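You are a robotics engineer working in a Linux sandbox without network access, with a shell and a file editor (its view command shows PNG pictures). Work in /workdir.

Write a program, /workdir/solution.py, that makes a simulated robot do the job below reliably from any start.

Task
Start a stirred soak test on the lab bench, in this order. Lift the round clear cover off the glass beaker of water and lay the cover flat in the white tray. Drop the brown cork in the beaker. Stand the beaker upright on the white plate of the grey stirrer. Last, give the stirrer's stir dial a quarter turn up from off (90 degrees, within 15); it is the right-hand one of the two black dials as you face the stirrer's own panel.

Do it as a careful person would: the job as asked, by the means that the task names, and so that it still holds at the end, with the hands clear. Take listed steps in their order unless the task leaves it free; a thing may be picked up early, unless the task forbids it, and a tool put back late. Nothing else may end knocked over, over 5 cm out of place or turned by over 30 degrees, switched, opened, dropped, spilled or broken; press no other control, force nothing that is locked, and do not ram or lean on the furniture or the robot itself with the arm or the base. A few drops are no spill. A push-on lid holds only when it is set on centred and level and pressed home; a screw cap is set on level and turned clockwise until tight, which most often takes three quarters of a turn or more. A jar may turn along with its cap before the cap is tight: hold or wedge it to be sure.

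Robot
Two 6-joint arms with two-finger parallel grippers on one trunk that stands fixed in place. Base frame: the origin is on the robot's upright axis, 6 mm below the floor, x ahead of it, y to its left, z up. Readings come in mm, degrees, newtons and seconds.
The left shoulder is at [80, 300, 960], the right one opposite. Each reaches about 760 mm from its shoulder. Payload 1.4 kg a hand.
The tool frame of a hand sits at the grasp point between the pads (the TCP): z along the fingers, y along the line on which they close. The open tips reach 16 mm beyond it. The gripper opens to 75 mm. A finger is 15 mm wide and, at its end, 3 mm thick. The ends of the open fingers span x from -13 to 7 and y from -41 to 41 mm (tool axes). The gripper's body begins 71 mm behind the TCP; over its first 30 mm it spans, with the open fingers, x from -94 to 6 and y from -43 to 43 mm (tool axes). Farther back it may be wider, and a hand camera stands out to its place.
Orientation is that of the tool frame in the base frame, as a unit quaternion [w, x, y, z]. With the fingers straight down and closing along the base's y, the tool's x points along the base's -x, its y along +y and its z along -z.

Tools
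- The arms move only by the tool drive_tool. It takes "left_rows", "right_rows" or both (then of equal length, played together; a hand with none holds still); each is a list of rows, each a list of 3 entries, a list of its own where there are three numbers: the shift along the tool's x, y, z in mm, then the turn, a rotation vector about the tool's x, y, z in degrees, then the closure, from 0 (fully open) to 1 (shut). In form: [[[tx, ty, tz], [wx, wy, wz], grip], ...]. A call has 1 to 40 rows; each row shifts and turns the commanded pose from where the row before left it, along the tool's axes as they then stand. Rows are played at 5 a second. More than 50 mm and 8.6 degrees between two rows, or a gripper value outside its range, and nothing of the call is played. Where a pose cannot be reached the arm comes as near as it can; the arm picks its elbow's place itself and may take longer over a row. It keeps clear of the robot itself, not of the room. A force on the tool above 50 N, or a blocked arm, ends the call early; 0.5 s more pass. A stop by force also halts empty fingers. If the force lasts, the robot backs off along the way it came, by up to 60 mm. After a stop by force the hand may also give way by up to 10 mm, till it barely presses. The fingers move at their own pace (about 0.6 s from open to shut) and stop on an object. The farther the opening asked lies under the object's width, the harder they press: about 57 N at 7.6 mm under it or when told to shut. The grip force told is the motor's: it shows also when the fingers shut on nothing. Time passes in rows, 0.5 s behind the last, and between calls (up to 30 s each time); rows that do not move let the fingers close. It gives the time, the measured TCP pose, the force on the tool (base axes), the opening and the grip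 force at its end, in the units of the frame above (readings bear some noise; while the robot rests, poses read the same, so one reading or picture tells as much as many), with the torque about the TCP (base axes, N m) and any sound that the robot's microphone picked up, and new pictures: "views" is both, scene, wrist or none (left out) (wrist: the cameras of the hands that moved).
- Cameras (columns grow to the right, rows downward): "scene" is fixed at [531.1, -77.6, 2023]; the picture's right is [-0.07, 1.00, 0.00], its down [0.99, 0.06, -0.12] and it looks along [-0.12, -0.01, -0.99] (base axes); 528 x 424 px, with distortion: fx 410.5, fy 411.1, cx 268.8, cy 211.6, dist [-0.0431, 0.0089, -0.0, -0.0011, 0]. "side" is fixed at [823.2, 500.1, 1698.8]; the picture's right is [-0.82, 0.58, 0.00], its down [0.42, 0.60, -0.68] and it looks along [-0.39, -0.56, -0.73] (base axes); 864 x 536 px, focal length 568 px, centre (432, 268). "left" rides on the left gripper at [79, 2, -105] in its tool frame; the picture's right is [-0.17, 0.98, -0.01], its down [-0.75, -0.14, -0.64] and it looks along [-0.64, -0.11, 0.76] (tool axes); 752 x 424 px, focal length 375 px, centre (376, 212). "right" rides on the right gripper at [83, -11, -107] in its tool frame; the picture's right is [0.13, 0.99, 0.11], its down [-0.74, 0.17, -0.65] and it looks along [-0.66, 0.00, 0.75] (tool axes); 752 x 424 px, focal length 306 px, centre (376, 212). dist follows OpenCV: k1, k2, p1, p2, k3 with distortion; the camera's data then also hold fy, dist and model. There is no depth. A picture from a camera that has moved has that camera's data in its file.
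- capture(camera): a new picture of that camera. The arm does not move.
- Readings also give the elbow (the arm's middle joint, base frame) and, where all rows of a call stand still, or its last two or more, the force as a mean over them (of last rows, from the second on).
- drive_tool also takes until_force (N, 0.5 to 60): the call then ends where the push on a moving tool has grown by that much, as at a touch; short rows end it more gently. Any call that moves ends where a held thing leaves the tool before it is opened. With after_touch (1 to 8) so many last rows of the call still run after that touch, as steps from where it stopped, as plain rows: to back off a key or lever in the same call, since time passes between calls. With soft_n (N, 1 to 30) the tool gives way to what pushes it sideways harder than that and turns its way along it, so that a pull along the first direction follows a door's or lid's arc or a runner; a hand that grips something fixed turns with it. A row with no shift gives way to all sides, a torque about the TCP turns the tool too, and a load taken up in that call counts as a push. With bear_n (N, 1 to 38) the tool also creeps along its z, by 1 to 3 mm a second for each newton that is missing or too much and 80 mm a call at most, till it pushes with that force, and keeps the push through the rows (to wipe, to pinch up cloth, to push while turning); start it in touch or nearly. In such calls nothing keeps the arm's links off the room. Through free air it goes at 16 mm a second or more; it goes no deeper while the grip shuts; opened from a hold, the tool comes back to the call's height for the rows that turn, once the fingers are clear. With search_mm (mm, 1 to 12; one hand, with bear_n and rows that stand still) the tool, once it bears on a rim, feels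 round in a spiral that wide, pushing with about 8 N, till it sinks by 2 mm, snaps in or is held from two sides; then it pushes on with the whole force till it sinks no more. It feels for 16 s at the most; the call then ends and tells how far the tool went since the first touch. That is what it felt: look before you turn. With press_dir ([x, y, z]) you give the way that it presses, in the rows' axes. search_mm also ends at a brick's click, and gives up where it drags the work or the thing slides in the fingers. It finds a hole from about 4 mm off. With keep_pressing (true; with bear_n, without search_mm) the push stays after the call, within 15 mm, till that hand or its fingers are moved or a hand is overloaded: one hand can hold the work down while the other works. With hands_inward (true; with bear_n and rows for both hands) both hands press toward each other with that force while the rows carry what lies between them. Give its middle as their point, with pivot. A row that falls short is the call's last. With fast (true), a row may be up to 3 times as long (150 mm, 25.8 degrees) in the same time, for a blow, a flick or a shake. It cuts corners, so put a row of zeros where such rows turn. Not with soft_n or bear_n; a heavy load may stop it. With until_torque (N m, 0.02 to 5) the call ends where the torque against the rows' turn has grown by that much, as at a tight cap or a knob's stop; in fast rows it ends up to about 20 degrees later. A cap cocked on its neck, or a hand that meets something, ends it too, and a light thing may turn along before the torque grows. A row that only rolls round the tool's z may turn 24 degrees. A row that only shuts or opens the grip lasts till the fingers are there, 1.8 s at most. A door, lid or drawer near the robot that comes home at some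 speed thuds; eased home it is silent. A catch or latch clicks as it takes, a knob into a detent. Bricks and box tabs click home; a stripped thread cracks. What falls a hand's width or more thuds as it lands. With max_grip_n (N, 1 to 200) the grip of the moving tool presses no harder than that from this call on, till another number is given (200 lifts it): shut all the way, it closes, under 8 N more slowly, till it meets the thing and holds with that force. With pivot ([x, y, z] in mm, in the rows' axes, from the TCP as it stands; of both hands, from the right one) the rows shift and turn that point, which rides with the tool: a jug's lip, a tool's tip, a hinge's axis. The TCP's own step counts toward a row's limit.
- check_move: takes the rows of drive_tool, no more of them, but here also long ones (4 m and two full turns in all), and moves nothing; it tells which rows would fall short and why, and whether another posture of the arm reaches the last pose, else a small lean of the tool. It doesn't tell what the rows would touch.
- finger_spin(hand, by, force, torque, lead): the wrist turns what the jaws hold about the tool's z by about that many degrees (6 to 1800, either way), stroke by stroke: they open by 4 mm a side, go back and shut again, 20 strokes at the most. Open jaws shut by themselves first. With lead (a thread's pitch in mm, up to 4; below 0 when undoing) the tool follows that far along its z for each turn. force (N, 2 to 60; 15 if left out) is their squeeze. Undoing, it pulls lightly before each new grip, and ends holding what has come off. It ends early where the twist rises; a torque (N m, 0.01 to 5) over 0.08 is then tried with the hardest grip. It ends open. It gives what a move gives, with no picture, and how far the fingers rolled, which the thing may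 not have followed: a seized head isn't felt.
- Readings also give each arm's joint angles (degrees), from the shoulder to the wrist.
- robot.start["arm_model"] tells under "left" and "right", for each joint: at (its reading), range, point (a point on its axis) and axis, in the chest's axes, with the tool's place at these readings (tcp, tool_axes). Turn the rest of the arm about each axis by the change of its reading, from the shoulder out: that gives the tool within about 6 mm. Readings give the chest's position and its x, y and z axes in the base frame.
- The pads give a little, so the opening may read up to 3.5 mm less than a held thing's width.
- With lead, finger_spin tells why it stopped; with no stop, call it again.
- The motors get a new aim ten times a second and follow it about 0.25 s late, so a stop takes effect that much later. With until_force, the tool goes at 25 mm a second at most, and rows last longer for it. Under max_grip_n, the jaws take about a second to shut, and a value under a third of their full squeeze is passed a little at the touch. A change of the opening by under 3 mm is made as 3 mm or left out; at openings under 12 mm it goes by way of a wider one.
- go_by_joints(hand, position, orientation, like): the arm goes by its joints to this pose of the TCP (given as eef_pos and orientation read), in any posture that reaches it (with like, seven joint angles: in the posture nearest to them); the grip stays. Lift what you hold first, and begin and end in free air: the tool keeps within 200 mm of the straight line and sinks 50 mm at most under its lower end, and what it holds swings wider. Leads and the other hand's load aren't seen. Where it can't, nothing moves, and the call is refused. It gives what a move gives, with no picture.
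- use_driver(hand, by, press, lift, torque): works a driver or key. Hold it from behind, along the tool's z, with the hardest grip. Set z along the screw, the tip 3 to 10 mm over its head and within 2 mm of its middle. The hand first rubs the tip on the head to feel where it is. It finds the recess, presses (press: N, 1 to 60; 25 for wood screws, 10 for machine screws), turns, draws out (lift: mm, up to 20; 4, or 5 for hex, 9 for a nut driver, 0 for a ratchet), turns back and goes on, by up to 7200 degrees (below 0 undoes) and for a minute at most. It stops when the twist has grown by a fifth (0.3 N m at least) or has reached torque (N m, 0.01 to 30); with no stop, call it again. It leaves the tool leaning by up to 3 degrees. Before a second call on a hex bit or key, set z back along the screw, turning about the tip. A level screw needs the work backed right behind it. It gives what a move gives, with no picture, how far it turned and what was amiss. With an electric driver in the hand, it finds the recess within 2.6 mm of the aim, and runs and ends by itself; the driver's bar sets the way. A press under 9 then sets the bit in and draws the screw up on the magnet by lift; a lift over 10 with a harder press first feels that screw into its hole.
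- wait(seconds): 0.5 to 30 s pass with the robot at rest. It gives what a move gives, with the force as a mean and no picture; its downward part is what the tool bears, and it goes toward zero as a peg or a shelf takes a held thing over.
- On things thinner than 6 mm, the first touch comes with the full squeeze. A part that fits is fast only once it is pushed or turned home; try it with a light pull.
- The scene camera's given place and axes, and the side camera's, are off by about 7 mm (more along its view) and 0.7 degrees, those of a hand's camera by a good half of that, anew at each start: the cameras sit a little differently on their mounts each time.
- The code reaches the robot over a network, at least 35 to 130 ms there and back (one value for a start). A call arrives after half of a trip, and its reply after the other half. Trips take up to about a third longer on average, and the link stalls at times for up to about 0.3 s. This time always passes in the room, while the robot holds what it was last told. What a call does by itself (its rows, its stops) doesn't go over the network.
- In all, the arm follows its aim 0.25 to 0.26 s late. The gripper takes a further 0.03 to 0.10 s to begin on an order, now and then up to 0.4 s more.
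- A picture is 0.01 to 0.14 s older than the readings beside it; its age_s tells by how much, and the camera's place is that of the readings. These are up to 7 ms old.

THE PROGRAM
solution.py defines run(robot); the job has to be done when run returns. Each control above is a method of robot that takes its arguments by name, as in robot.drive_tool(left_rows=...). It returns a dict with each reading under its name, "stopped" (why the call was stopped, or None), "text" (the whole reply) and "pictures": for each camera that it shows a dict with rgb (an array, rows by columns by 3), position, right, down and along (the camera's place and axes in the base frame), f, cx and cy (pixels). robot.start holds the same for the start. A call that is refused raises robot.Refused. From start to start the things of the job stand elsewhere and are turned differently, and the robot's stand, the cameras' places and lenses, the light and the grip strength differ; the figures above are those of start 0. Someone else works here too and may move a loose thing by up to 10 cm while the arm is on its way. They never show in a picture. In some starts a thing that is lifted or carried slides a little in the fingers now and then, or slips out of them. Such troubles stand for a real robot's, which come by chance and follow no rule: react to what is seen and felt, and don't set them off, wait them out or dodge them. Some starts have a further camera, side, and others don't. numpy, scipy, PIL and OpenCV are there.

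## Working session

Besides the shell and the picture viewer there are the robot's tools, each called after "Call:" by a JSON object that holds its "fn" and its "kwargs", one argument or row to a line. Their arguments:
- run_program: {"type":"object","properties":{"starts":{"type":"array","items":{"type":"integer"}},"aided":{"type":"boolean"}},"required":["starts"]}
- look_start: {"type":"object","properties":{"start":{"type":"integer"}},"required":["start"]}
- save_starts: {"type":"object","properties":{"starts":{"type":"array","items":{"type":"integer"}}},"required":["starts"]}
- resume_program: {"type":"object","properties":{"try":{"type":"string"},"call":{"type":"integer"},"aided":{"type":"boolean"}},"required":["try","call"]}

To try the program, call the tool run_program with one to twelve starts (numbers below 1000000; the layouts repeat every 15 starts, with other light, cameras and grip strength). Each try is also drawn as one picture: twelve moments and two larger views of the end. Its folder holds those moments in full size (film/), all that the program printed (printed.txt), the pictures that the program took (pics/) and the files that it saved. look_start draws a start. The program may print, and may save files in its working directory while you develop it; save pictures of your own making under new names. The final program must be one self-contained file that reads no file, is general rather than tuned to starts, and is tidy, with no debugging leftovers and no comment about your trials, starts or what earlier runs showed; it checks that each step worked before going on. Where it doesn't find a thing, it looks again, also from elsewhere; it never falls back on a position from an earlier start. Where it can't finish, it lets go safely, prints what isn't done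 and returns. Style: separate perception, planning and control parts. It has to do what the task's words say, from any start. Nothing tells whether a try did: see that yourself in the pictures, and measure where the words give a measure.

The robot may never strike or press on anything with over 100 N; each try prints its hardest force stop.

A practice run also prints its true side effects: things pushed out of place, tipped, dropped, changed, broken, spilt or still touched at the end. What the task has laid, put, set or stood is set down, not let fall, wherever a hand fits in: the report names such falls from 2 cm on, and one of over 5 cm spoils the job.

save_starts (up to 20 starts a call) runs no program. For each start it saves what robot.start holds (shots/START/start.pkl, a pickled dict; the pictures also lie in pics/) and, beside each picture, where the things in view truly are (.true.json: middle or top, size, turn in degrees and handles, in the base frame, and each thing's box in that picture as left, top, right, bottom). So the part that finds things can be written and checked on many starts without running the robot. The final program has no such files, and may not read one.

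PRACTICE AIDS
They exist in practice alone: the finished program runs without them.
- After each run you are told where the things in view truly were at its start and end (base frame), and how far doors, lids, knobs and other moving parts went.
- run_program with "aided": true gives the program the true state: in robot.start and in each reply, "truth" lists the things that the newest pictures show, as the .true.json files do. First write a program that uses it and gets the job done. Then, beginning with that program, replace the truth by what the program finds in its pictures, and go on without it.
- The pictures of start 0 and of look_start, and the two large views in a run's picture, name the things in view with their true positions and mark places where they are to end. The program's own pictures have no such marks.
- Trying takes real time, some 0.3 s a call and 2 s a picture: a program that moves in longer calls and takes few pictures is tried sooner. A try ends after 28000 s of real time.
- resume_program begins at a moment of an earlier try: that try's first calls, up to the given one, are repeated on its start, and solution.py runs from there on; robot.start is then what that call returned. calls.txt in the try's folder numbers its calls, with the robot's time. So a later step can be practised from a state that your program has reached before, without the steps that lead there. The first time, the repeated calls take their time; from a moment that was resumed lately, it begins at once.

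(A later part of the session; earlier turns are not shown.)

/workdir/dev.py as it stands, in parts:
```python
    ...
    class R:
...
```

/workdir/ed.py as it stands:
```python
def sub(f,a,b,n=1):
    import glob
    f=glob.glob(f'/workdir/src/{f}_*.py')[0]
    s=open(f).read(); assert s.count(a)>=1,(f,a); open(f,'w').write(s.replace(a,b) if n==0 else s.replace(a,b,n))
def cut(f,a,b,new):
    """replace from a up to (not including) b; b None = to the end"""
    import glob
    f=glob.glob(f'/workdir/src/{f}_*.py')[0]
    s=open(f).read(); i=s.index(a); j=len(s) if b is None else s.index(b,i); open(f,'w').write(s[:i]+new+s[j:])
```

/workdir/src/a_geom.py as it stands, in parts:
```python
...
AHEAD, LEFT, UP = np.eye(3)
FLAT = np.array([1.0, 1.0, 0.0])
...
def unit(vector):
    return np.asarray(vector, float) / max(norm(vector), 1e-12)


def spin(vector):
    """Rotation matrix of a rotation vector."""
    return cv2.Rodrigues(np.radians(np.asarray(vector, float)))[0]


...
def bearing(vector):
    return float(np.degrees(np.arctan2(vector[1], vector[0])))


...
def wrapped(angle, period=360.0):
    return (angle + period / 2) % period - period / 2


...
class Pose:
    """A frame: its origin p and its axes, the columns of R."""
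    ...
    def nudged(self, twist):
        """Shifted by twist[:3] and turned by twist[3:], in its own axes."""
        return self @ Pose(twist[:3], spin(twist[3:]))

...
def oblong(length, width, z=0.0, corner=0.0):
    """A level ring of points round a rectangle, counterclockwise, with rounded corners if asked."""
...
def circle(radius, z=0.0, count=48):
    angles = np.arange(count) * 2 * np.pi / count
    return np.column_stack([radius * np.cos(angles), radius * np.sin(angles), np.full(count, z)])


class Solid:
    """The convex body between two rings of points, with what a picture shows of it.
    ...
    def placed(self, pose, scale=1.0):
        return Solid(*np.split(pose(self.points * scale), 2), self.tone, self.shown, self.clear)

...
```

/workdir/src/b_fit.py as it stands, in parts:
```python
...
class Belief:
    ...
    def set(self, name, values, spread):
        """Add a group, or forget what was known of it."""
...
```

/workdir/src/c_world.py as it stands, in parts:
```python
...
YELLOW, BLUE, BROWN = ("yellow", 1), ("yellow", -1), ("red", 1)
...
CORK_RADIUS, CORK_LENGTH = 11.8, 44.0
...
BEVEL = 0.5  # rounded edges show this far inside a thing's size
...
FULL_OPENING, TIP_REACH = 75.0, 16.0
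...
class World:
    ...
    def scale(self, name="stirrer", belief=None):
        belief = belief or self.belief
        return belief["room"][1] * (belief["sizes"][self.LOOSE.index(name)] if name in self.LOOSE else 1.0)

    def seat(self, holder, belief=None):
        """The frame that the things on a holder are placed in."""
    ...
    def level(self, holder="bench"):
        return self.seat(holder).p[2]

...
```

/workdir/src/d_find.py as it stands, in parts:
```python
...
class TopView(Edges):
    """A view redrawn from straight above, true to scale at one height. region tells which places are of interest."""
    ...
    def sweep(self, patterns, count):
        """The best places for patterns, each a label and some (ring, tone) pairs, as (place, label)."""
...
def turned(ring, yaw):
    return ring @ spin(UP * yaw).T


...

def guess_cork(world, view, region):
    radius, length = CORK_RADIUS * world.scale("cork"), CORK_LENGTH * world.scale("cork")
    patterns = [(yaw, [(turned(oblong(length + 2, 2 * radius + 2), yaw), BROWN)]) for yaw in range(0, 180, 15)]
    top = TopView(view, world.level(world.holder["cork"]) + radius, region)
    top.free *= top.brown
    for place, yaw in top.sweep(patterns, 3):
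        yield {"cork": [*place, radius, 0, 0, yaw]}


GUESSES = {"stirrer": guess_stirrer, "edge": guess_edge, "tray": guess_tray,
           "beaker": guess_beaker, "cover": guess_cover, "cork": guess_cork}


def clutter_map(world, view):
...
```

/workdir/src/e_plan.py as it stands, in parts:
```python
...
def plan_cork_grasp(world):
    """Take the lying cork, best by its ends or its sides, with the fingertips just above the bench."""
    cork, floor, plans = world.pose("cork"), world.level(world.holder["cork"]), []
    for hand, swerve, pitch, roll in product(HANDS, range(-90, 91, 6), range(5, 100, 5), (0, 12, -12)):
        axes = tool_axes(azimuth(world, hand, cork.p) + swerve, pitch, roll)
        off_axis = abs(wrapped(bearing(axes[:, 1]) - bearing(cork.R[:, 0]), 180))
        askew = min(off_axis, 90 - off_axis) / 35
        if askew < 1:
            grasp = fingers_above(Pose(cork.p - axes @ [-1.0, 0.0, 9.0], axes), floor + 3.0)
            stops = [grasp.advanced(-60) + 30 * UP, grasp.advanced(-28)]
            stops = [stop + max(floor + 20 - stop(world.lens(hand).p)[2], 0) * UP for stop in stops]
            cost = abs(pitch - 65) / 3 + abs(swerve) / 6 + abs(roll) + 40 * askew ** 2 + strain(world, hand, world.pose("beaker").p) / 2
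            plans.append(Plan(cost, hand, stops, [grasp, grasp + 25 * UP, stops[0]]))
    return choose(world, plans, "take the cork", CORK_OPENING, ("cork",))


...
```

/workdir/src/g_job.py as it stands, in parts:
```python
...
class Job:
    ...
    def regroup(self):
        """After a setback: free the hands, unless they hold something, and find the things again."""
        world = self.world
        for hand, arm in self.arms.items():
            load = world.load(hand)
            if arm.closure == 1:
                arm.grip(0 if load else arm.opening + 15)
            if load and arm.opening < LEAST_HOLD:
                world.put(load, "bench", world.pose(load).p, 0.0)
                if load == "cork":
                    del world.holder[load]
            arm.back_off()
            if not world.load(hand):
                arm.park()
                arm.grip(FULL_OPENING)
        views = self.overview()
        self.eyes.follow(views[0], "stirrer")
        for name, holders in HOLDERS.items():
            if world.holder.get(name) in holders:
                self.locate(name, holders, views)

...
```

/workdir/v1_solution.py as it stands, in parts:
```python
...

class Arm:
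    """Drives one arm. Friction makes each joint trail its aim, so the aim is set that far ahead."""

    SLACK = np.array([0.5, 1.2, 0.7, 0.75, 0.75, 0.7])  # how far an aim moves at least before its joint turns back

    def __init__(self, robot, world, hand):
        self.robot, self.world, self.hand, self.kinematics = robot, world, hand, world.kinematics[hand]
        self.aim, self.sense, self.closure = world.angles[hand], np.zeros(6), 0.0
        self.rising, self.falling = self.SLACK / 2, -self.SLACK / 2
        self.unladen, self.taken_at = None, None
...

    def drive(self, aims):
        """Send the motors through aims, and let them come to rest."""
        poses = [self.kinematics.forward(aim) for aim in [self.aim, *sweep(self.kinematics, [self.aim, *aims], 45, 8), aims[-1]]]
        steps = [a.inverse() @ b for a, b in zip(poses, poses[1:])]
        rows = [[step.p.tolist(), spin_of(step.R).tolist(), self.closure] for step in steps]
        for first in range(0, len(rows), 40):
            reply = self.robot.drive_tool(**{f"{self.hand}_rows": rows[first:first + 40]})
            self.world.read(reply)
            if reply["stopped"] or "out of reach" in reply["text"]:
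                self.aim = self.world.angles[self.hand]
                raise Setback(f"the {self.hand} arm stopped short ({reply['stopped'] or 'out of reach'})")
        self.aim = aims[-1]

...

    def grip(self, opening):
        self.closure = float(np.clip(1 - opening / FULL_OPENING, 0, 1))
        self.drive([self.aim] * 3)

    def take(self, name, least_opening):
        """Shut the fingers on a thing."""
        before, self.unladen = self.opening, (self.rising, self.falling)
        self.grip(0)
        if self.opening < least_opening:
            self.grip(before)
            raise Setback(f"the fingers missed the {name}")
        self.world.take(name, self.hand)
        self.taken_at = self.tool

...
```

```bash
cd /workdir && cat src/c_world.py
```

```text
# ======================================================================================================
# Perception: the things' shapes, and what is known of where they are
# ======================================================================================================

DARK, PALE, PLAIN = ("light", -1), ("light", 1), ("light", 0)
YELLOW, BLUE, BROWN = ("yellow", 1), ("yellow", -1), ("red", 1)

# Nominal sizes. Each thing's true scale is measured in the pictures.
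BENCH_HEIGHT, PLATE_HEIGHT, PLATE_WIDTH = 880.0, 100.0, 175.0
BEAKER_RADIUS, BEAKER_HEIGHT, WATER_RADIUS, WATER_LEVEL = 35.0, 95.0, 32.8, 19.5
COVER_RADIUS, COVER_THICKNESS = 45.0, 4.6
CORK_RADIUS, CORK_LENGTH = 11.8, 44.0
TRAY_FLOOR, TRAY_RIM, TRAY_HEIGHT = 4.0, 7.5, 29.5
KNOB_DEPTH, BAR_DEPTH, BAR_WIDTH = 12.6, 24.6, 7.6
BEVEL = 0.5  # rounded edges show this far inside a thing's size

# The stirrer's frame lies on the bench under the plate's middle, x away from the panel.
# A dial's frame has z out of the panel and x toward the off mark.
HOUSING_SIDE = np.array([[-150.7, 99, 9.3], [-138.9, 99, 86.0], [118.3, 99, 84.5], [118.3, 99, 9.3]])
HOUSING = Solid(HOUSING_SIDE, HOUSING_SIDE * [1, -1, 1])
PLATE = Solid(oblong(PLATE_WIDTH - 1, PLATE_WIDTH - 1, 93.3), oblong(PLATE_WIDTH + 1, PLATE_WIDTH + 1, 98.7), PALE)
STIR_SEAT, HEAT_SEAT = (Pose([-147.9, side, 48.0], spin(LEFT * -81.4)) for side in (-45.2, 45.2))
KNOB = Solid(circle(16.7, 0, 24), circle(15.8, KNOB_DEPTH, 24), DARK)
BAR = Solid(oblong(30.7, BAR_WIDTH, KNOB_DEPTH), oblong(30.7, BAR_WIDTH, BAR_DEPTH), DARK, "last sides")
POINTER = Solid(oblong(10.4, 2.8, BAR_DEPTH) + 10.1 * AHEAD, oblong(10.4, 2.8, BAR_DEPTH + 0.2) + 10.1 * AHEAD, PALE)
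BENCH = Solid(oblong(1000, 4000, -900) + 500 * AHEAD, oblong(1000, 4000) + 500 * AHEAD, shown="")
BENCH_EDGE = [Solid(*[[[0, y, 0], [3000, y, 0], [3000, y, -1]] for y in (start, start + 50)], shown="sides", clear=True)
              for start in range(-400, 400, 50)]
COVER = [Solid(circle(COVER_RADIUS - BEVEL, 0.2), circle(COVER_RADIUS - BEVEL, COVER_THICKNESS - 0.2), tone)
         for tone in (YELLOW, PLAIN)]
GLASS = Solid(circle(BEAKER_RADIUS - BEVEL, 1), circle(BEAKER_RADIUS - 0.2, BEAKER_HEIGHT - 1), shown="first sides rim")
CORK = Solid(circle(CORK_RADIUS, BEVEL - CORK_LENGTH / 2, 24), circle(CORK_RADIUS, CORK_LENGTH / 2 - BEVEL, 24),
             BROWN).placed(Pose(R=spin(LEFT * 90)))

# Sections of a finger in the tool frame: z, the x of its two flanks, and the y of its pad and its back when shut.
FINGER_SECTIONS = [(14.0, 7.0, -5.8, 0.1, 2.8), (-12.5, 7.0, -28.2, 0.8, 7.4), (-44.0, 7.0, -50.3, 1.6, 20.4),
                   (-52.0, 7.0, -70.0, 3.0, 24.0), (-68.0, 7.0, -85.0, 3.0, 24.0)]
GRIPPER_BODY = Solid(oblong(100, 86, -58) - 44 * AHEAD, oblong(100, 86, -101) - 44 * AHEAD, shown="")
FULL_OPENING, TIP_REACH = 75.0, 16.0
SHOULDER_BOARD = Solid(oblong(255, 870, 835) + 68 * AHEAD, oblong(255, 870, 885) + 68 * AHEAD)


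def read_pose(reply, hand):
    return Pose(reply[f"{hand}_eef_pos"], Rotation.from_quat(np.roll(reply[f"{hand}_orientation"], -1)).as_matrix())


def sheet(ring, tone):
    """A flat patch whose whole border shows."""
    return Solid(ring - 0.1 * UP, ring, tone, "first last", clear=True)


def tray_rim(length, width):
    """The edges of the pale rim round a tray's opening, as (ring, tone). A glaring bench may be paler still."""
    outer = oblong(length + 2 * TRAY_RIM, width + 2 * TRAY_RIM, 0, 14)
    return [(oblong(length, width, 0, 7), DARK), (outer, PALE), (outer, PLAIN)]


def gripper_solids(opening):
    solids = [GRIPPER_BODY]
    for side in (1, -1):
        rings = [np.array([[x, side * (opening / 2 + y), z] for x, y in ((near, pad), (near, back), (far, back), (far, pad))])
                 for z, near, far, pad, back in FINGER_SECTIONS]
        solids += [Solid(a, b, DARK, shown) for a, b, shown in zip(rings, rings[1:], ("first sides", "sides", "", ""))]
    return solids


# For the groups of the belief: how far off a guess from a picture may be, and how little is known without one.
SPREADS = {"room": ([0, 0.015], [15, 0.08]),
           "stirrer": ([5, 5, 2.5], [99, 99, 30]),
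           "edge": ([2, 2, 0.5], [99, 99, 30]),
           "tray": ([10, 10, 3, 20, 20, 0], [99, 99, 30, 20, 20, 2]),
           "beaker": ([5, 5, 0, 0, 0, 0], [99, 99, 0, 0, 0, 0]),
           "cover": ([5, 5, 0, 0, 0, 0], [99, 99, 0, 0, 0, 0]),
           "cork": ([5, 5, 0, 0, 0, 12], [99, 99, 0.4, 0, 0, 40])}


class World:
    """The things' places and sizes and the errors of the cameras and arms, as one belief.

    A loose thing has a pose on its holder: the bench, the plate, the tray, the beaker's rim or a hand.
    In a hand, its numbers tell how it has slid since it was taken.
    Methods that take a belief answer for that one instead of the present one.
    """

    LOOSE = ("beaker", "cover", "cork")
    PLAY = [0.7] * 3 + [0.15] * 3  # the error of the tool's pose that is each posture's own

    def __init__(self, start):
        self.kinematics = {hand: Kinematics(start["arm_model"][hand], np.array(start["chest position"])) for hand in HANDS}
        self.mounts = {hand: read_pose(start, hand).inverse() @ Picture(start["pictures"][hand]).pose for hand in HANDS}
        self.angles, self.opening, self.holder, self.taken, self.clutter = {}, {}, {}, {}, None
        self.belief = Belief()
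        self.belief.set("room", [0.0, 1.0], SPREADS["room"][1])
        self.belief.set("dial", [0.0], 0.0)
        self.belief.set("sizes", [1.0, 1.0, 1.0, WATER_LEVEL], [0.012, 0.012, 0.025, 1.5])
        for camera in ("scene", "side"):
            self.belief.set(camera, np.zeros(6), [4, 4, 10, 0.5, 0.5, 0.5])
        for hand in HANDS:
            self.belief.set(f"{hand} mount", np.zeros(6), [2, 2, 5, 0.3, 0.3, 0.3])
            self.belief.set(f"{hand} joints", np.zeros(6), [0.55, 0.25, 0.35, 2.2, 1.3, 2.2])
            self.belief.set(f"{hand} base", np.zeros(3), [9, 5, 3])
            self.belief.set(f"{hand} play", np.zeros(6), self.PLAY)
        self.read(start)

    def read(self, reply):
        """Take in the robot's readings. The tool's pose gives the joint angles more finely than they are told."""
        for hand in HANDS:
            angles = self.kinematics[hand].inverse(read_pose(reply, hand))
            if angles is None:
                angles = np.array(reply[f"{hand}_joint angles"])[self.kinematics[hand].used]
            self.belief.fade(f"{hand} play", np.exp(-norm(angles - self.angles.get(hand, angles)) / 40), self.PLAY)
            self.angles[hand], self.opening[hand] = angles, reply[f"{hand}_opening"]

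    def things(self):
        return [name for name, holder in self.holder.items() if holder != "beaker" or holder in self.holder]

    def stack(self, name):
        """A thing and the cover on it."""
        return [name] + ["cover"] * (name == self.holder.get("cover") == "beaker")

    def groups(self, name):
        """The groups of the belief that a thing's or a hand's place depends on."""
        if name in HANDS:
            return [f"{name} joints", f"{name} base", f"{name} play"]
        if name in self.LOOSE:
            holder = self.holder[name]
            return [name, "sizes", "room"] + (self.groups(holder) if holder in HANDS + self.LOOSE else [])
        return ["room", "stirrer", "dial"] if name in ("stirrer", "dial") else ["room", name]

    def scale(self, name="stirrer", belief=None):
        belief = belief or self.belief
        return belief["room"][1] * (belief["sizes"][self.LOOSE.index(name)] if name in self.LOOSE else 1.0)

    def seat(self, holder, belief=None):
        """The frame that the things on a holder are placed in."""
        belief = belief or self.belief
        if holder in HANDS:
            return self.tool(holder, belief=belief)
        if holder == "beaker":
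            return self.pose(holder, belief).advanced(BEAKER_HEIGHT * self.scale(holder, belief))
        floor, scale = belief["room"]
        return Pose(UP * (floor + scale * (BENCH_HEIGHT + {"bench": 0.0, "tray": TRAY_FLOOR, "plate": PLATE_HEIGHT}[holder])))

    def level(self, holder="bench"):
        return self.seat(holder).p[2]

    def pose(self, name, belief=None):
        belief = belief or self.belief
        seat, values = self.seat(self.holder[name], belief), belief[name]
        if self.holder[name] in HANDS:
            return seat.nudged(values) @ self.taken[name]
        return seat.nudged(values if name in self.LOOSE else [values[0], values[1], 0, 0, 0, values[2]])

    def dial(self):
        """The stir dial's frame, turned as the dial is."""
        return self.pose("stirrer") @ Pose(STIR_SEAT.p * self.scale(), STIR_SEAT.R @ spin(-UP * self.belief["dial"]))

    def middle(self, holder):
        """The middle of the plate or of the tray's floor."""
        return self.pose("stirrer" if holder == "plate" else holder).p * FLAT + self.level(holder) * UP

    def load(self, hand):
        """The thing that a hand holds, if any."""
        return next((name for name, holder in self.holder.items() if holder == hand), None)

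    def hold(self, hand):
        """The pose of a hand's load in the tool frame."""
        return self.tool(hand).inverse() @ self.pose(self.load(hand)) if self.load(hand) else Pose()

    def lens(self, hand):
        """The pose of a hand's camera in the tool frame."""
        return self.mounts[hand].nudged(self.belief[f"{hand} mount"])

    def tool(self, hand, angles=None, belief=None):
        """Where the tool truly is when the motors read these angles."""
        belief = belief or self.belief
        angles = self.angles[hand] if angles is None else angles
        pose = self.kinematics[hand].forward(angles + belief[f"{hand} joints"]) + belief[f"{hand} base"]
        return pose.nudged(belief[f"{hand} play"])

    def motor_angles(self, hand, pose):
        """The readings at which the tool is truly at a pose; None if it is too far."""
        play = Pose().nudged(self.belief[f"{hand} play"])
        angles = self.kinematics[hand].inverse(pose @ play.inverse() + -self.belief[f"{hand} base"])
        return None if angles is None else angles - self.belief[f"{hand} joints"]

    def put(self, name, holder, place, spread):
        """Note that a loose thing now rests on a holder, at or under a place."""
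        self.holder[name] = holder
        self.belief.set(name, [*self.seat(holder).local(place)[:2], 0, 0, 0, 0], [spread, spread, 0, 0, 0, 0])

    def take(self, name, hand):
        """Note that a hand has shut on a thing, which settles a little between the pads."""
        self.taken[name] = self.tool(hand).inverse() @ self.pose(name)
        self.holder[name] = hand
        self.belief.set(name, np.zeros(6), self.freedom(name, 2.0))

    def freedom(self, name, distance):
        """The spreads with which a thing may have shifted on its holder by about this distance."""
        if self.holder[name] in HANDS:
            return {"beaker": [distance, 1, distance, 2, min(distance, 15), 2], "cover": [2, 1, 2, 2, 2, 2],
                    "cork": [distance, 2, distance, 15, 15, 8]}[name]
        turning = 2.0 * distance * (name == "cork")
        return {"stirrer": [distance, distance, distance / 3],
                "tray": [distance, distance, distance / 2, 0, 0, 0]}.get(name, [distance, distance, 0, 0, 0, turning])

    def bears(self, holder, places):
        """Which places lie over the plate, over the tray or over the bare bench."""
        sizes = {"plate": ("stirrer", PLATE_WIDTH * self.scale())}
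        if "tray" in self.holder:
            sizes["tray"] = "tray", self.belief["tray"][3:5]
        over = {key: np.all(np.abs(self.pose(name).local(places)[..., :2]) < size / 2, -1) for key, (name, size) in sizes.items()}
        return over[holder] if holder in over else ~np.any(list(over.values()), 0)

    def possible(self, name, belief):
        """Whether a thing can be where a belief has it: between the pads of its hand, or over what it rests on."""
        holder = self.holder.get(name)
        if holder in HANDS:
            pads = self.seat(holder, belief)(np.linspace(-10, TIP_REACH, 4)[:, None] * UP)
            return self.solids(name, belief)[0].distance(pads).min() < 12
        return name not in self.LOOSE or self.bears(holder, self.pose(name, belief).p)

    def solids(self, name, belief=None):
        belief = belief or self.belief
        pose, scale = self.pose("stirrer" if name == "dial" else name, belief), self.scale(name, belief)
        if name in ("stirrer", "dial"):
            parts = [part.placed(STIR_SEAT @ Pose(R=spin(-UP * belief["dial"]))) for part in (BAR, POINTER)]
            if name == "stirrer":
                parts = [HOUSING, PLATE, *(part.placed(HEAT_SEAT) for part in (KNOB, BAR, POINTER)), KNOB.placed(STIR_SEAT), *parts]
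        elif name == "beaker":
            parts = [GLASS, sheet(circle(WATER_RADIUS, belief["sizes"][3]), BLUE)]
        elif name == "tray":
            (length, width, height), scale = belief[name][3:], 1.0
            parts = [sheet(ring + height * UP, tone) for ring, tone in tray_rim(length, width)]
            parts.append(Solid(*(oblong(length + TRAY_RIM, width + TRAY_RIM, z, 10) for z in (0, height - 3)), DARK, "first",
                               clear=self.holder.get("cover") in ("tray", *HANDS)))
        elif name == "edge":
            parts = [BENCH, *BENCH_EDGE]
        else:
            parts = COVER if name == "cover" else [CORK]
        return [part.placed(pose, scale) for part in parts]


class View:
    """One picture, with the robot as it stood when the picture was taken."""

    def __init__(self, world, source, data):
        self.world, self.source, self.picture = world, source, Picture(data)
        self.angles = dict(world.angles)
        self.free = np.ones(self.picture.rgb.shape[:2], np.uint8)
        if source in HANDS:
            self.mount = world.kinematics[source].forward(self.angles[source]).inverse() @ self.picture.pose
            self.gripper = gripper_solids(world.opening[source])
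            self.free[self.silhouette(self.solids(world.belief, source), 5)] = 0
        camera = self.camera(world.belief)
        for hand in set(HANDS) - {source}:
            centres, radii = arm_balls(world, hand, self.angles[hand], world.opening[hand])
            for pixel, radius, depth in zip(self.picture.project(camera, centres), radii, camera.local(centres)[:, 2]):
                if depth > 100:
                    cv2.circle(self.free, pixel.astype(int).tolist(), int((radius + 12) * self.picture.focal[0] / depth), 0, -1)

    @property
    def screens(self):
        """The things that can hide one another."""
        return self.world.things() + [self.source] * (self.source in HANDS)

    def camera(self, belief):
        if self.source in HANDS:
            tool = self.world.tool(self.source, self.angles[self.source], belief)
            return (tool @ self.mount).nudged(belief[f"{self.source} mount"])
        return self.picture.pose.nudged(belief[self.source])

    def groups(self, names):
        own = [f"{self.source} mount", *self.world.groups(self.source)] if self.source in HANDS else [self.source]
        return own + [group for name in names for group in self.world.groups(name)]

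    def solids(self, belief, name):
        if name == self.source:
            tool = self.world.tool(name, self.angles[name], belief)
            return [solid.placed(tool) for solid in self.gripper]
        return self.world.solids(name, belief)

    def frames(self, pixels, past_robot=True):
        """Which pixels lie in the picture and, if asked, clear of the robot."""
        column, row = np.clip(pixels, 0, self.picture.size - 1).astype(int).T
        return np.all((pixels > 3) & (pixels < self.picture.size - 4), 1) & (self.free[row, column] >= past_robot)

    def shows(self, name, pixels):
        """Which pixels of a thing are in view. A cork afloat hides a part of the beaker."""
        column, row = np.clip(pixels, 0, self.picture.size - 1).astype(int).T
        corked = self.picture.brown[row, column] * (name == "beaker" and "cork" not in self.world.holder)
        return self.frames(pixels, name != self.source) & (corked == 0)

    def sees(self, belief, name, share=0.6):
        """Whether this share of a thing lies in the picture, clear of the robot and the stirrer."""
        camera, points = self.camera(belief), self.solids(belief, name)[0].points
        seen = self.frames(self.picture.project(camera, points)) & (camera.local(points)[:, 2] > 10)
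        if name != "stirrer":
            seen &= ~self.solids(belief, "stirrer")[0].hides(camera.p, points)
        return seen.mean() > share

    def silhouette(self, solids, margin=0):
        """The pixels that some solids cover, with a margin round them."""
        mask, camera = np.zeros(self.picture.rgb.shape[:2], np.uint8), self.camera(self.world.belief)
        for solid in solids:
            corners = np.rint(self.picture.project(camera, solid.points)).astype(np.int32)
            cv2.fillConvexPoly(mask, cv2.convexHull(corners), 1)
        return cv2.dilate(mask, np.ones((2 * margin + 1,) * 2, np.uint8)) > 0


def hand_balls(opening):
    """Balls that wrap the fingers and the gripper's body, in the tool frame."""
    sections = np.array(FINGER_SECTIONS)
    sections[0, 0] = TIP_REACH - 1
    shares = np.linspace(0, len(sections) - 1, 9)
    sections = np.column_stack([np.interp(shares, np.arange(len(sections)), column) for column in sections.T])
    points = [[x, side * (opening / 2 + back), z] for z, near, far, _, back in sections
              for x in np.linspace(near, far, 4) for side in (1, -1)]
    points += [[x, y, z] for x in np.linspace(-94, 6, 5) for y in (-43, 0, 43) for z in (-71, -101)]
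    return np.array(points), np.ones(len(points))


UPPER_ARM, WRIST_ON = slice(6), slice(12, None)  # among an arm's balls


def arm_balls(world, hand, angles, opening):
    """Centres and radii of balls that wrap an arm, from its shoulder to its hand and that hand's camera."""
    kinematics, tool = world.kinematics[hand], world.tool(hand, angles)
    links = kinematics.links(angles + world.belief[f"{hand} joints"])
    _, shoulder, elbow, wrist, motor, _ = (link(point) + world.belief[f"{hand} base"]
                                           for link, point in zip(links, kinematics.points))
    centres, radii = hand_balls(opening)
    camera, hub = tool(world.lens(hand).advanced(-12).p), tool(kinematics.wrist)
    neck = hub + 42 * tool.R[:, 2]
    rods = [(shoulder, elbow, 45, 6), (elbow, wrist, 42, 7), (wrist, hub, 42, 3), (hub, motor, 42, 2), (hub, neck, 34, 3),
            (neck, camera, 7, 8), (camera, camera, 15, 1)]
    return (np.vstack([np.linspace(start, end, count) for start, end, _, count in rods] + [tool(centres)]),
            np.concatenate([np.full(count, radius) for _, _, radius, count in rods] + [radii]))
```

```bash
cd /workdir && cat ed.py && cat src/z_debug.py && cat inj_slip.py && cat lg.sh && ls runs | tail -20
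```

```text
def sub(f,a,b,n=1):
    import glob
    f=glob.glob(f'/workdir/src/{f}_*.py')[0]
    s=open(f).read(); assert s.count(a)>=1,(f,a); open(f,'w').write(s.replace(a,b) if n==0 else s.replace(a,b,n))
def cut(f,a,b,new):
    """replace from a up to (not including) b; b None = to the end"""
    import glob
    f=glob.glob(f'/workdir/src/{f}_*.py')[0]
    s=open(f).read(); i=s.index(a); j=len(s) if b is None else s.index(b,i); open(f,'w').write(s[:i]+new+s[j:])


# ---------------------------------------------------------------- dev only
import pickle, time, traceback, os
np.set_printoptions(precision=1, suppress=True, linewidth=250)
_out = open('out.txt', 'w'); _S = dict(n=0, calls=0, view=None, looks=[], clock=0, t0=time.time())
def log(*a): _out.write(' '.join(map(str, a)) + '\n'); _out.flush()
def _flush():
    v = _S['view']
    if v is None: return
    w = v.world; _S['view'] = None
    try:
        o = Outline(v, w.belief, w.things() + [v.source] * (v.source in HANDS), spacing=6); im = v.picture.rgb.copy(); off, st = o.offsets(3.0)
        for (x, y), d, k in zip(o.spots, off, st): cv2.circle(im, (int(round(x)), int(round(y))), 1 if v.source in HANDS else 0, (0, 255, 0) if abs(d) < 1.2 and k > .3 else (255, 0, 0), -1)
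    except Exception: im = v.picture.rgb
    cv2.imwrite(f"f{_S['n']:02d}.jpg", (im[::-1, ::-1] if v.source in HANDS else im)[..., ::-1])
def _news(truth):
    for t in truth or []:
        if 'centre' in t:
            line = f"{'_'.join(t['name'].split()[-2:])} {[int(x) for x in t['centre']]} {t.get('tilt', t.get('now'))}"; old = _S.get(t['name']); _S[t['name']] = line
            if old != line and (old or t['name'] in ('sample pot lid', 'lab beaker', 'agglomerate cork', 'weighing tray')): yield line
class _Robot:
    def __init__(s, r): s.r, s.start, s.Refused = r, r.start, r.Refused
    def drive_tool(s, **k):
        _flush(); r = s.r.drive_tool(**k); _S['calls'] += 1; _S['reply'] = r; _S['clock'] = r['clock']
        extra = [l for l in r['text'].split('\n') if not l.startswith(('left_', 'right_', 'chest', 'clock')) and l.strip()]
        if r['stopped'] or any(('sound' in l or 'heard' in l or 'reach' in l) for l in extra) or _S['calls'] == 1: log('   TEXT', r['stopped'], extra)
        return r
    def go_by_joints(s, **k):
        _flush(); q = _S['world'].angles[k['hand']]; r = s.r.go_by_joints(**k); _S['calls'] += 1; log('    zero', k['hand'], np.delete(r[k['hand'] + '_joint angles'], 2) - q, np.delete(k['like'], 2) - q, r['stopped']); return r
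    def capture(s, camera):
        _flush(); r = s.r.capture(camera=camera); _S['calls'] += 1; _S['n'] += 1; w = _S['world']
        _S['looks'].append(dict(n=_S['n'], cam=camera, pic=r['pictures'][camera], truth=r.get('truth'), belief=(w.belief.mean.copy(), w.belief.covariance.copy(), dict(w.belief.slots)),
                                holder=dict(w.holder), taken={k: (v.p, v.R) for k, v in w.taken.items()}, angles=dict(w.angles), opening=dict(w.opening)))
        log(f"  PIC {_S['n']} {camera} call {_S['calls']} t {_S['clock']:.0f}", *_news(r.get('truth')))
        return r
def _wrap(owner, name, after=None, before=None):
    f = owner[name] if isinstance(owner, dict) else getattr(owner, name)
    def g(*a, **k):
        b = before(*a, **k) if before else None
        r = f(*a, **k)
        if after: after(b, r, *a, **k)
        return r
    g.__name__ = name
    owner.__setitem__(name, g) if isinstance(owner, dict) else setattr(owner, name, g)
_R = []
def _seen(b, r, s, view, name, *a, **k):
    w = s.world; msg = ''
    if name in w.holder:
        P = w.pose(name); msg = f"{w.holder[name]} {P.p} tilt {np.degrees(np.arccos(min(1, P.R[2, 2]))):.1f}" + (f" moved {P.p - b}" if b is not None else '') + (f" in tool {w.tool(view.source).local(P.p)}" if getattr(view, 'source', 0) in HANDS else '')
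        if name == 'tray': msg += f" {w.belief['tray'][2:]}"
        if name == 'beaker': msg += f" dia {70 * w.scale('beaker'):.1f}"
        if name == 'stirrer': msg += f" dials {w.belief['dial']}"
    log('     seen', name, np.round(r, 2) if isinstance(r, float) else r, ' '.join(_R), msg); _R.clear()
def _viewed(b, r, s, source):
    _S['view'] = r; log('     anchors', ' '.join(_R), *([s.world.belief[f'{source} {g}'] for g in ('joints', 'base', 'mount', 'play')] if source in HANDS else [])); _R.clear()
def _followed(b, r, s, postures, *a, **k):
    w = s.world; R = _S['reply']; _S.setdefault('moves', []).append(dict(hand=s.hand, aim=s.aim.copy(), q=w.angles[s.hand].copy(), goal=postures[-1], start=b, sense=getattr(s, 'sense', None), n=len(postures), F=R[s.hand + '_force'], T=R[s.hand + '_torque'], load=w.holder.get('beaker') == s.hand))
    log(f"    {s.hand[0]} n{len(postures)} at {s.tool.p} miss {s.tool.p - w.tool(s.hand, postures[-1]).p} F {np.array(R[s.hand + '_force'])}", *([w.angles[s.hand].round()] if len(postures) > 3 else []))
def _chosen(b, r, w, plans, task, *a, **k):
    P = r.poses[0]; z = P.R[:, 2]
    log(f"  PLAN {task} {r.hand} c{r.cost:.0f} y{wrapped(bearing(z) - azimuth(w, r.hand, P.p)):.0f} p{-np.degrees(np.arcsin(z[2])):.0f} r{np.degrees(np.arctan2(P.R[2, 1], -P.R[2, 0])):.0f} {time.time() - b:.1f}s")
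_wrap(World, '__init__', lambda b, r, s, st: _S.update(world=s))
_wrap(globals(), 'sighting', lambda b, r, v, name, *a, **k: _R.append(f'{r.rating:.2f}'))
_wrap(globals(), 'choose', _chosen, lambda *a, **k: time.time())
_wrap(Eyes, 'view', _viewed)
for _n in ('follow', 'find'): _wrap(Eyes, _n, _seen, lambda s, v, name, *a, **k: s.world.pose(name).p if name in s.world.holder else None)
_wrap(Eyes, 'read_dial', lambda b, r, s, v: (log('     dial', r, ' '.join(_R), s.world.belief['dial']), _R.clear()))
_wrap(globals(), 'brown_in_beaker', lambda b, r, v: log(f'     afloat {v.source} {r:.2f}'))
_wrap(globals(), 'borne_out', lambda b, r, vs, name, o, seen: (log(f'       lead {o.source} {o.world.pose(name, r.belief).p} {seen.rating:.2f}', *_R, f'-> {r.rating:.2f}'), _R.clear()), lambda *a: _R.clear())
_wrap(Arm, 'follow', _followed, lambda s, *a, **k: s.world.angles[s.hand].copy())
_wrap(Arm, 'grip', lambda b, r, s, o, *a, **k: log(f"    {s.hand[0]} GRIP {o:.1f} -> {s.opening} {_S['reply'][s.hand + '_gripper_force']} shift {s.tool.p - b} F {_S['reply'][s.hand + '_force']}"), lambda s, *a, **k: s.tool.p)
_wrap(Arm, 'unload', lambda b, r, s, pose: log(f'    unload {b - pose.p} -> {s.tool.p - pose.p}', _S['reply'][s.hand + '_force']), lambda s, *a: s.tool.p)
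_wrap(Setback, '__init__', lambda b, r, s, *a: log('  SETBACK', *a))
for _n in ('survey', 'uncover', 'add_cork', 'move_beaker', 'turn_dial', 'regroup'): _wrap(Job, _n, None, lambda s, _n=_n: log('STEP', _n, f"call {_S['calls']} real {time.time() - _S['t0']:.0f}"))
_run = run
def run(robot):
    try: _run(_Robot(robot))
    except Exception: log(traceback.format_exc()); print('EXC', traceback.format_exc().split('\n')[-2])
    _flush(); log('END', f"calls {_S['calls']} real {time.time() - _S['t0']:.0f} clock {_S['clock']}")
    pickle.dump(dict(start=robot.start, looks=_S['looks'], moves=_S.get('moves')), open('looks.pkl', 'wb'))
# dev: things slip out of the fingers once each, and the beaker slides once
_drive = _Robot.drive_tool; _n = {}
def _slipping(s, **k):
    w = _S['world']; (key, rows), = k.items(); h = key[:-5]; load = w.load(h)
    rnd = _S.setdefault('rnd', np.random.default_rng(int(abs(w.mounts['left'].p[1]) * 1e4)))
    if 'when' not in _S: _S['when'] = dict(cover=int(rnd.choice([1, 3, 99])), cork=int(rnd.choice([1, 2, 2])), beaker=1); log('  INJECT plan', _S['when'])
    if load: _n[load] = _n.get(load, 0) + 1
    if not load or _n[load] != _S['when'][load]: return _drive(s, **k)
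    still = lambda g, n=3: [[[0, 0, 0], [0, 0, 0], g]] * n
    if load == 'beaker':
        d = float(rnd.uniform(10, 20)); up = (w.kinematics[h].forward(w.angles[h]).R[2] * d); log('  INJECT slide', round(d))
        _drive(s, **{key: still(0) + [[(up / 3).tolist(), [0, 0, 0], 0]] * 3 + still(0) + still(1)})
        rows = [list(r) for r in rows]
        for r in rows: r[0] = (np.array(r[0]) - up / len(rows)).tolist()
        return _drive(s, **{key: rows})
    cutoff = 1 + int(rnd.uniform(0.1, 0.85) * len(rows)) if load == 'cork' else 2 if _n[load] == 1 else len(rows) - 2
    _drive(s, **{key: rows[:cutoff] + still(max(1 - (w.opening[h] + 14) / 75, 0), 4)})
    r = dict(_drive(s, **{key: still(1, 4)})); log('  INJECT drop', load, cutoff, len(rows), r[h + '_eef_pos'], r[h + '_opening'])
    if r[h + '_opening'] < 1.5: r['stopped'] = 'the held thing left the tool'; return r
    return _drive(s, **{key: rows[cutoff:]})
_Robot.drive_tool = _slipping
#!/bin/bash
# lg.sh RUN FROM TO  : log between steps, compact
sed -n "/STEP $2/,/STEP ${3:-zzz}/p" runs/$1/out.txt | grep -v '^  File\|^    [a-z_~^ ]*[~^]\|^Traceback' | sed -E 's/(anchors( [0-9.]+)*) \[.*/\1/; s/ +/ /g; s/ F \[.*//; s/\[ /[/g; s/agglomerate_//; s/sample_//' | cut -c1-${W:-130}
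014_start105
014_start106
014_start107
015_start101
016_start101
017_start120
017_start121
017_start123
017_start125
017_start126
017_start128
017_start129
017_start131
018_start62
018_start64
018_start65
018_start67
018_start70
018_start73
019_start62
```

```bash
cd /workdir && sed -n 1,110p src/a_geom.py
```

```text
"""Start a stirred soak test: uncover the beaker, add the cork, stand the beaker on the stirrer, turn the stir dial.

Lengths are in mm and angles in degrees, in the robot's base frame unless another frame is named.
The parts, in order: geometry, perception, planning, control, and the job's steps.
"""
import copy
from collections import namedtuple
from contextlib import suppress
from functools import cached_property
from itertools import product, takewhile

import cv2
import numpy as np
from scipy.spatial.transform import Rotation

# ======================================================================================================
# Geometry
# ======================================================================================================

AHEAD, LEFT, UP = np.eye(3)
FLAT = np.array([1.0, 1.0, 0.0])
HANDS = ("left", "right")


def norm(vector):
    return float(np.linalg.norm(vector))


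def unit(vector):
    return np.asarray(vector, float) / max(norm(vector), 1e-12)


def spin(vector):
    """Rotation matrix of a rotation vector."""
    return cv2.Rodrigues(np.radians(np.asarray(vector, float)))[0]


def spin_of(matrix):
    """Rotation vector of a rotation matrix."""
    return np.degrees(Rotation.from_matrix(matrix).as_rotvec())


def bearing(vector):
    return float(np.degrees(np.arctan2(vector[1], vector[0])))


def heading(yaw):
    return spin(UP * yaw)[:, 0]


def wrapped(angle, period=360.0):
    return (angle + period / 2) % period - period / 2


def tool_axes(yaw, pitch, roll=0.0):
    """Fingers pointing along yaw and dipping by pitch. With no roll they close level, the camera beneath them."""
    return spin(UP * yaw) @ spin(LEFT * (90 + pitch)) @ spin(UP * roll)


class Pose:
    """A frame: its origin p and its axes, the columns of R."""

    def __init__(self, p=(0, 0, 0), R=np.eye(3)):
        self.p, self.R = np.array(p, float), np.array(R, float)

    def __matmul__(self, other):
        return Pose(self.p + self.R @ other.p, self.R @ other.R)

    def __add__(self, shift):
        return Pose(self.p + shift, self.R)

    def __call__(self, points):
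        return np.asarray(points, float) @ self.R.T + self.p

    def local(self, points):
        return (np.asarray(points, float) - self.p) @ self.R

    def inverse(self):
        return Pose(-self.p @ self.R, self.R.T)

    def advanced(self, distance):
        return self + self.R[:, 2] * distance

    def nudged(self, twist):
        """Shifted by twist[:3] and turned by twist[3:], in its own axes."""
        return self @ Pose(twist[:3], spin(twist[3:]))

    def swung(self, vector, pivot):
        """Turned by a rotation vector about a point."""
        turn = spin(vector)
        return Pose(pivot + turn @ (self.p - pivot), turn @ self.R)

    def toward(self, other, share):
        return Pose(self.p + share * (other.p - self.p), self.R @ spin(share * spin_of(self.R.T @ other.R)))


class Kinematics:
    """An arm with a slewing base, three pitch joints and a wrist that yaws and rolls."""

    def __init__(self, model, chest):
        self.used = np.flatnonzero(np.any(model["axis"], axis=1))
        self.rest = np.array(model["at"])[self.used]
        self.limits = np.array(model["range"])[self.used]
        self.points = np.array(model["point"])[self.used] + chest
        self.axes = np.array([unit(model["axis"][joint]) for joint in self.used])
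        axes = Rotation.from_matrix(np.transpose(model["tool_axes"])).as_matrix()
        self.tool = Pose(np.add(model["tcp"], chest), axes)
        links = self.links([0, 0, 90, 0, 90, 0])
        points = [link(point) for link, point in zip(links, self.points)]
        axes = [link.R @ axis for link, axis in zip(links, self.axes)]
```

```bash
cd /workdir && cp -r src src_bak_1246 && python3 - <<'P'
from ed import *
# gentle squeeze
sub('f','''    def drive(self, aims):
''','''    def drive(self, aims, **options):
''')
sub('f','''rows[first:first + 40]})''','''rows[first:first + 40]}, **options)''')
sub('f','''    def grip(self, opening):
        self.closure = float(np.clip(1 - opening / FULL_OPENING, 0, 1))
        self.drive([self.aim] * 3)
''','''    def grip(self, opening, name=None):
        """Move the fingers, pressing no harder than suits the thing between them."""
        self.closure = float(np.clip(1 - opening / FULL_OPENING, 0, 1))
        self.drive([self.aim] * 3, max_grip_n=GENTLE_SQUEEZE if name == "beaker" else FULL_SQUEEZE)
''')
sub('f','''        self.grip(0)
        if self.opening < least''','''        self.grip(0, name)
        if self.opening < least''')
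sub('f','''class Arm:
''','''GENTLE_SQUEEZE, FULL_SQUEEZE = 20.0, 200.0  # in newtons


class Arm:
''')
sub('g','arm.grip(0 if load else arm.opening + 15)','arm.grip(0 if load else arm.opening + 15, load)')
# cork on its end
sub('c','''           "cork": ([5, 5, 0, 0, 0, 12], [99, 99, 0.4, 0, 0, 40])}''','''           "cork": ([5, 5, 0, 0, 0, 12], [99, 99, 0.4, 0, 0, 40]),
           "cork tilt": (0, 0)}''')
sub('c','''        self.belief.set("dial", [0.0], 0.0)
''','''        self.belief.set("dial", [0.0], 0.0)
        self.belief.set("cork tilt", [0.0], 0.0)
''')
sub('c','''        return seat.nudged(values if name in self.LOOSE else''','''        if name == "cork":
            return seat.nudged(values) @ Pose(R=spin(LEFT * belief["cork tilt"]))
        return seat.nudged(values if name in self.LOOSE else''')
sub('c','''CORK = Solid(circle(CORK_RADIUS, BEVEL - CORK_LENGTH / 2, 24), circle(CORK_RADIUS, CORK_LENGTH / 2 - BEVEL, 24),
             BROWN).placed(Pose(R=spin(LEFT * 90)))''','''CORK = Solid(circle(CORK_RADIUS, BEVEL - CORK_LENGTH / 2, 24), circle(CORK_RADIUS, CORK_LENGTH / 2 - BEVEL, 24), BROWN)''')
cut('d','def guess_cork','GUESSES =','''def guess_cork(world, view, region):
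    """The cork may lie where a brown oblong shows, or stand on its end under a brown circle."""
    radius, length = CORK_RADIUS * world.scale("cork"), CORK_LENGTH * world.scale("cork")
    lying = [(yaw, [(turned(oblong(length + 2, 2 * radius + 2), yaw), BROWN)]) for yaw in range(0, 180, 15)]
    standing = [(0, [(circle(radius + 1), BROWN)])]
    for patterns, height, middle, tilt in ((lying, radius, radius, 90), (standing, length, length / 2, 0)):
        top = TopView(view, world.level(world.holder["cork"]) + height, region)
        top.free *= top.brown
        for place, yaw in top.sweep(patterns, 3):
            yield {"cork": [*place, middle, 0, 0, yaw], "cork tilt": [tilt]}


''')
sub('e','''"""Take the lying cork, best by its ends or its sides''','''"""Take the cork, best by its ends or its sides''')
sub('e','''        off_axis = abs(wrapped(bearing(axes[:, 1]) - bearing(cork.R[:, 0]), 180))
''','''        off_axis = np.degrees(np.arccos(min(abs(unit(FLAT * axes[:, 1]) @ cork.R[:, 2]), 1)))
''')
P
sed -i 's/(key, rows), = k.items()/key, rows = next(iter(k.items()))/' inj_slip.py
grep -n "cork" src/[a-g]_*.py | grep -n "R\[" ; grep -n "wrapped" src/[a-g]_*.py; sed -n 1,60p src/b_fit.py | head -80; cat dev.py; cat t8.py
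```

```text
27:src/e_plan.py:219:        off_axis = np.degrees(np.arccos(min(abs(unit(FLAT * axes[:, 1]) @ cork.R[:, 2]), 1)))
src/a_geom.py:51:def wrapped(angle, period=360.0):
# ======================================================================================================
# Perception: cameras, and fitting solids to the edges in their pictures
# ======================================================================================================

class Edges:
    """An image's light, yellow and red channels and their slopes, in units of a clear edge."""

    CLEAR_EDGE = {"light": 0.016, "yellow": 0.007, "red": 0.02}
    SECTORS = 12

    def __init__(self, rgb):
        self.rgb = np.asarray(rgb)
        self.size = np.array(self.rgb.shape[1::-1])
        red, green, blue = cv2.split(cv2.GaussianBlur(self.rgb.astype(np.float32), (0, 0), 0.7))
        light = (red + green + blue) / 3 + 40
        self.channels = {"light": 2 * np.sqrt(light / np.median(light)),
                         "yellow": cv2.GaussianBlur(((red + green) / 2 - blue) / light, (0, 0), 0.8),
                         "red": cv2.GaussianBlur((red - (green + blue) / 2) / light, (0, 0), 0.6)}
        self.slopes = {name: np.dstack([cv2.Scharr(plane, -1, 1, 0), cv2.Scharr(plane, -1, 0, 1)])
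                       / (32 * self.CLEAR_EDGE[name]) for name, plane in self.channels.items()}
        redder = cv2.blur(self.channels["red"], (3, 3)) - cv2.blur(self.channels["red"], (151, 151))
        self.brown = cv2.dilate((redder > 0.08).astype(np.uint8), np.ones((3, 3), np.uint8))
        self.maps = {}

    def edge_map(self, channel, signed, tolerance):
        """Per direction and pixel of the half-size picture: how well an edge that faces this way fits there, 0 to 255."""
        key = channel, signed, tolerance
        if key not in self.maps:
            slope = self.slopes[channel]
            layers = []
            for angle in np.arange(self.SECTORS) * 2 * np.pi / self.SECTORS:
                if not signed and angle >= np.pi - 1e-6:
                    layers += layers
                    break
                cosine, sine = np.float32([np.cos(angle), np.sin(angle)])
                across, along = slope[..., 0] * cosine + slope[..., 1] * sine, slope[..., 1] * cosine - slope[..., 0] * sine
                strength = np.maximum((across if signed else np.abs(across)) - 1.5 * np.abs(along), 0)
                layer = cv2.resize(strength / (strength + 1), None, fx=0.5, fy=0.5, interpolation=cv2.INTER_AREA)
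                reach = int(tolerance / 4)
                layer = cv2.dilate(layer, cv2.getStructuringElement(cv2.MORPH_ELLIPSE, (2 * reach + 1,) * 2))
                layers.append(cv2.convertScaleAbs(cv2.GaussianBlur(layer, (0, 0), tolerance / 4), alpha=255))
            self.maps[key] = np.array(layers)
        return self.maps[key]


class Picture(Edges):
    """A camera's image with its lens and its pose as read."""

    def __init__(self, data):
        super().__init__(data["rgb"])
        axes = Rotation.from_matrix(np.column_stack([data["right"], data["down"], data["along"]])).as_matrix()
        self.pose = Pose(data["position"], axes)
        self.focal = np.array([data["f"], data.get("fy", data["f"])])
        self.centre = np.array([data["cx"], data["cy"]]) - 0.5
        self.distortion = data.get("dist")

    def project(self, camera, points):
        """Pixels of points as seen from a camera pose."""
        local = camera.local(points)
        flat = local[..., :2] / np.maximum(local[..., 2:], 5.0)
import pickle,sys,time,glob,os
os.environ['OMP_NUM_THREADS']='1'; os.environ['OPENBLAS_NUM_THREADS']='1'
for f in sorted(glob.glob('/workdir/src/[a-h]_*.py')): exec(compile(open(f).read(),f,'exec'))
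from tr import *
from vw import mosaic
cv2.setNumThreads(0)
np.set_printoptions(precision=2,suppress=True,linewidth=200)
def draw(v,o,k=1):
    im=cv2.resize(v.picture.rgb,None,fx=k,fy=k,interpolation=cv2.INTER_CUBIC); off,st=o.offsets(3.0)
    for (x,y),d,w in zip(o.spots,off,st): cv2.circle(im,(int(round((x+.5)*k-.5)),int(round((y+.5)*k-.5))),1 if k>1 or v.source in HANDS else 0,(0,255,0) if abs(d)<1.2 and w>.3 else (255,0,0),-1)
    return np.ascontiguousarray(im[::-1,::-1]) if v.source in HANDS else im
def quat(q): return Rotation.from_quat([q[1], q[2], q[3], q[0]]).as_matrix()
def start_world(s):
    d=pickle.load(open(f'/workdir/shots/{s}/start.pkl','rb'))
    return d,World(d)
def saved_world(s):
    d,w=start_world(s); m,c,sl,w.holder=pickle.load(open(f'/workdir/shots/{s}/world.pkl','rb')); w.belief=Belief(m,c,sl); w.belief.set('dial',[0.],0.)
    w.clutter=clutter_map(w,View(w,'scene',d['pictures']['scene'])); w.angles={h:HOME for h in HANDS}
    return w
def why(w,f,*a):
    """closest-to-feasible candidates of a planning call"""
    def ch(world,plans,task,opening=None,ignored=()):
        R=[]
        for p in plans:
            qs=[posture(w,p.hand,x) for x in p.poses]
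            if any(q is None for q in qs): continue
            worst=(99,)
                c,r=arm_balls(w,p.hand,q,opening)
                for n,sd in hulls(w):
                    if n in ignored or w.holder.get(n)==p.hand: continue
                    for j in [0]:
                        g=sd.distance(c)-r; i=g.argmin(); worst=min(worst,(round(g[i],1),n,j,'pose',k,w.tool(p.hand,q).local(c[i]).round().tolist()))
            z=p.poses[0].R[:,2]; R.append((worst,p.hand,round(p.cost),round(wrapped(bearing(z)-azimuth(w,p.hand,p.poses[0].p))),round(-np.degrees(np.arcsin(z[2]))),qs[0].round().tolist()))
        print(task,len(R),'of',len(plans),'reachable')
        for r in sorted(R,reverse=True)[:3]: print('   ',r)
    g=f.__globals__; old=g['choose']; g['choose']=ch; f(w,*a); g['choose']=old
def replay(run,n):
    """world and view as they were at picture n of a run"""
    D=run if isinstance(run,dict) else pickle.load(open(f'/workdir/runs/{run}/looks.pkl','rb')); L=D['looks'][n-1]; w=World(D['start'])
    w.belief=Belief(*L['belief']); w.holder,w.angles,w.opening=L['holder'],L['angles'],L['opening']
    w.taken={k:Pose(*v) for k,v in L.get('taken',{}).items()}
    class R:
        start=D['start']
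        def capture(s,camera): return dict(pictures={camera:L['pic']})
    E=Eyes(R(),w); return w,E,E.view(L['cam']),{t['name']:t for t in L['truth'] or []}
from dev import *
import multiprocessing as mp
def one(s):
    w=saved_world(s); out=[s]
    def show(n,f,*a):
        t0=time.time()
        try: p=f(w,*a)
        except Setback as e: out.append(f'{n} NONE'); return
        P=p.poses[0]; z=P.R[:,2]; way=''
        for h in HANDS:
            if h!=p.hand and norm(w.angles[h]-HOME)>1:
                try: route(w,h,HOME)
                except Setback: way+=' NOPARK'
                w.angles[h]=HOME
        try: route(w,p.hand,w.motor_angles(p.hand,p.stops[0]))
        except Setback: way+=' NOWAY'
        w.angles[p.hand]=w.motor_angles(p.hand,p.poses[-1])
        out.append(f"{n} {p.hand[0]} c{p.cost:.0f} y{wrapped(bearing(z)-azimuth(w,p.hand,P.p)):.0f} p{-np.degrees(np.arcsin(z[2])):.0f} r{np.degrees(np.arcsin(np.clip(P.R[2,1],-1,1))):.0f}"+way+(f' {time.time()-t0:.0f}s' if time.time()-t0>3 else '')+' |'); return p
    def hold(p,n,end=None):
        w.angles[p.hand]=w.motor_angles(p.hand,p.poses[0]); w.take(n,p.hand); w.angles[p.hand]=w.motor_angles(p.hand,end or p.poses[-1])
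    w.opening={h:26 for h in HANDS}
    p=show('pinch',plan_pinch); hold(p,'cover'); show('lay',plan_lay); del w.holder['cover']
    w.opening={h:64 for h in HANDS}
    p=show('cork',plan_cork_grasp)
    if p: hold(p,'cork'); show('drop',plan_drop)
    del w.holder['cork']; w.opening={h:75 for h in HANDS}
    if os.environ.get('B'): del out[1:]
    legs=[('plate',w.middle('plate'))]
    if not can_carry(w,legs[0][1]): legs.insert(0,('bench',plan_relay(w))); out.append(f"RELAY {legs[0][1]-w.pose('beaker').p}")
    for holder,place in legs:
        p=show('beaker',plan_beaker_grasp,place); out.append(f"below {-w.seat('beaker').local(p.poses[0].p)[2]:.0f} cam {(p.poses[0](w.lens(p.hand).p)[2]-w.level()):.0f}"); hold(p,'beaker',p.poses[0]+25*UP); p=show('set',plan_set_down,place); w.put('beaker',holder,(p.poses[0]@w.hold(p.hand)).p,0); out.append(f"short {norm(w.pose('beaker').p-place):.0f}")
    w.opening={h:26 for h in HANDS}; show('dial',plan_dial,90)
    print(*out,flush=True)
with mp.Pool(2) as P: P.map(one,[int(a) for a in sys.argv[1:]] or range(15),1)
```

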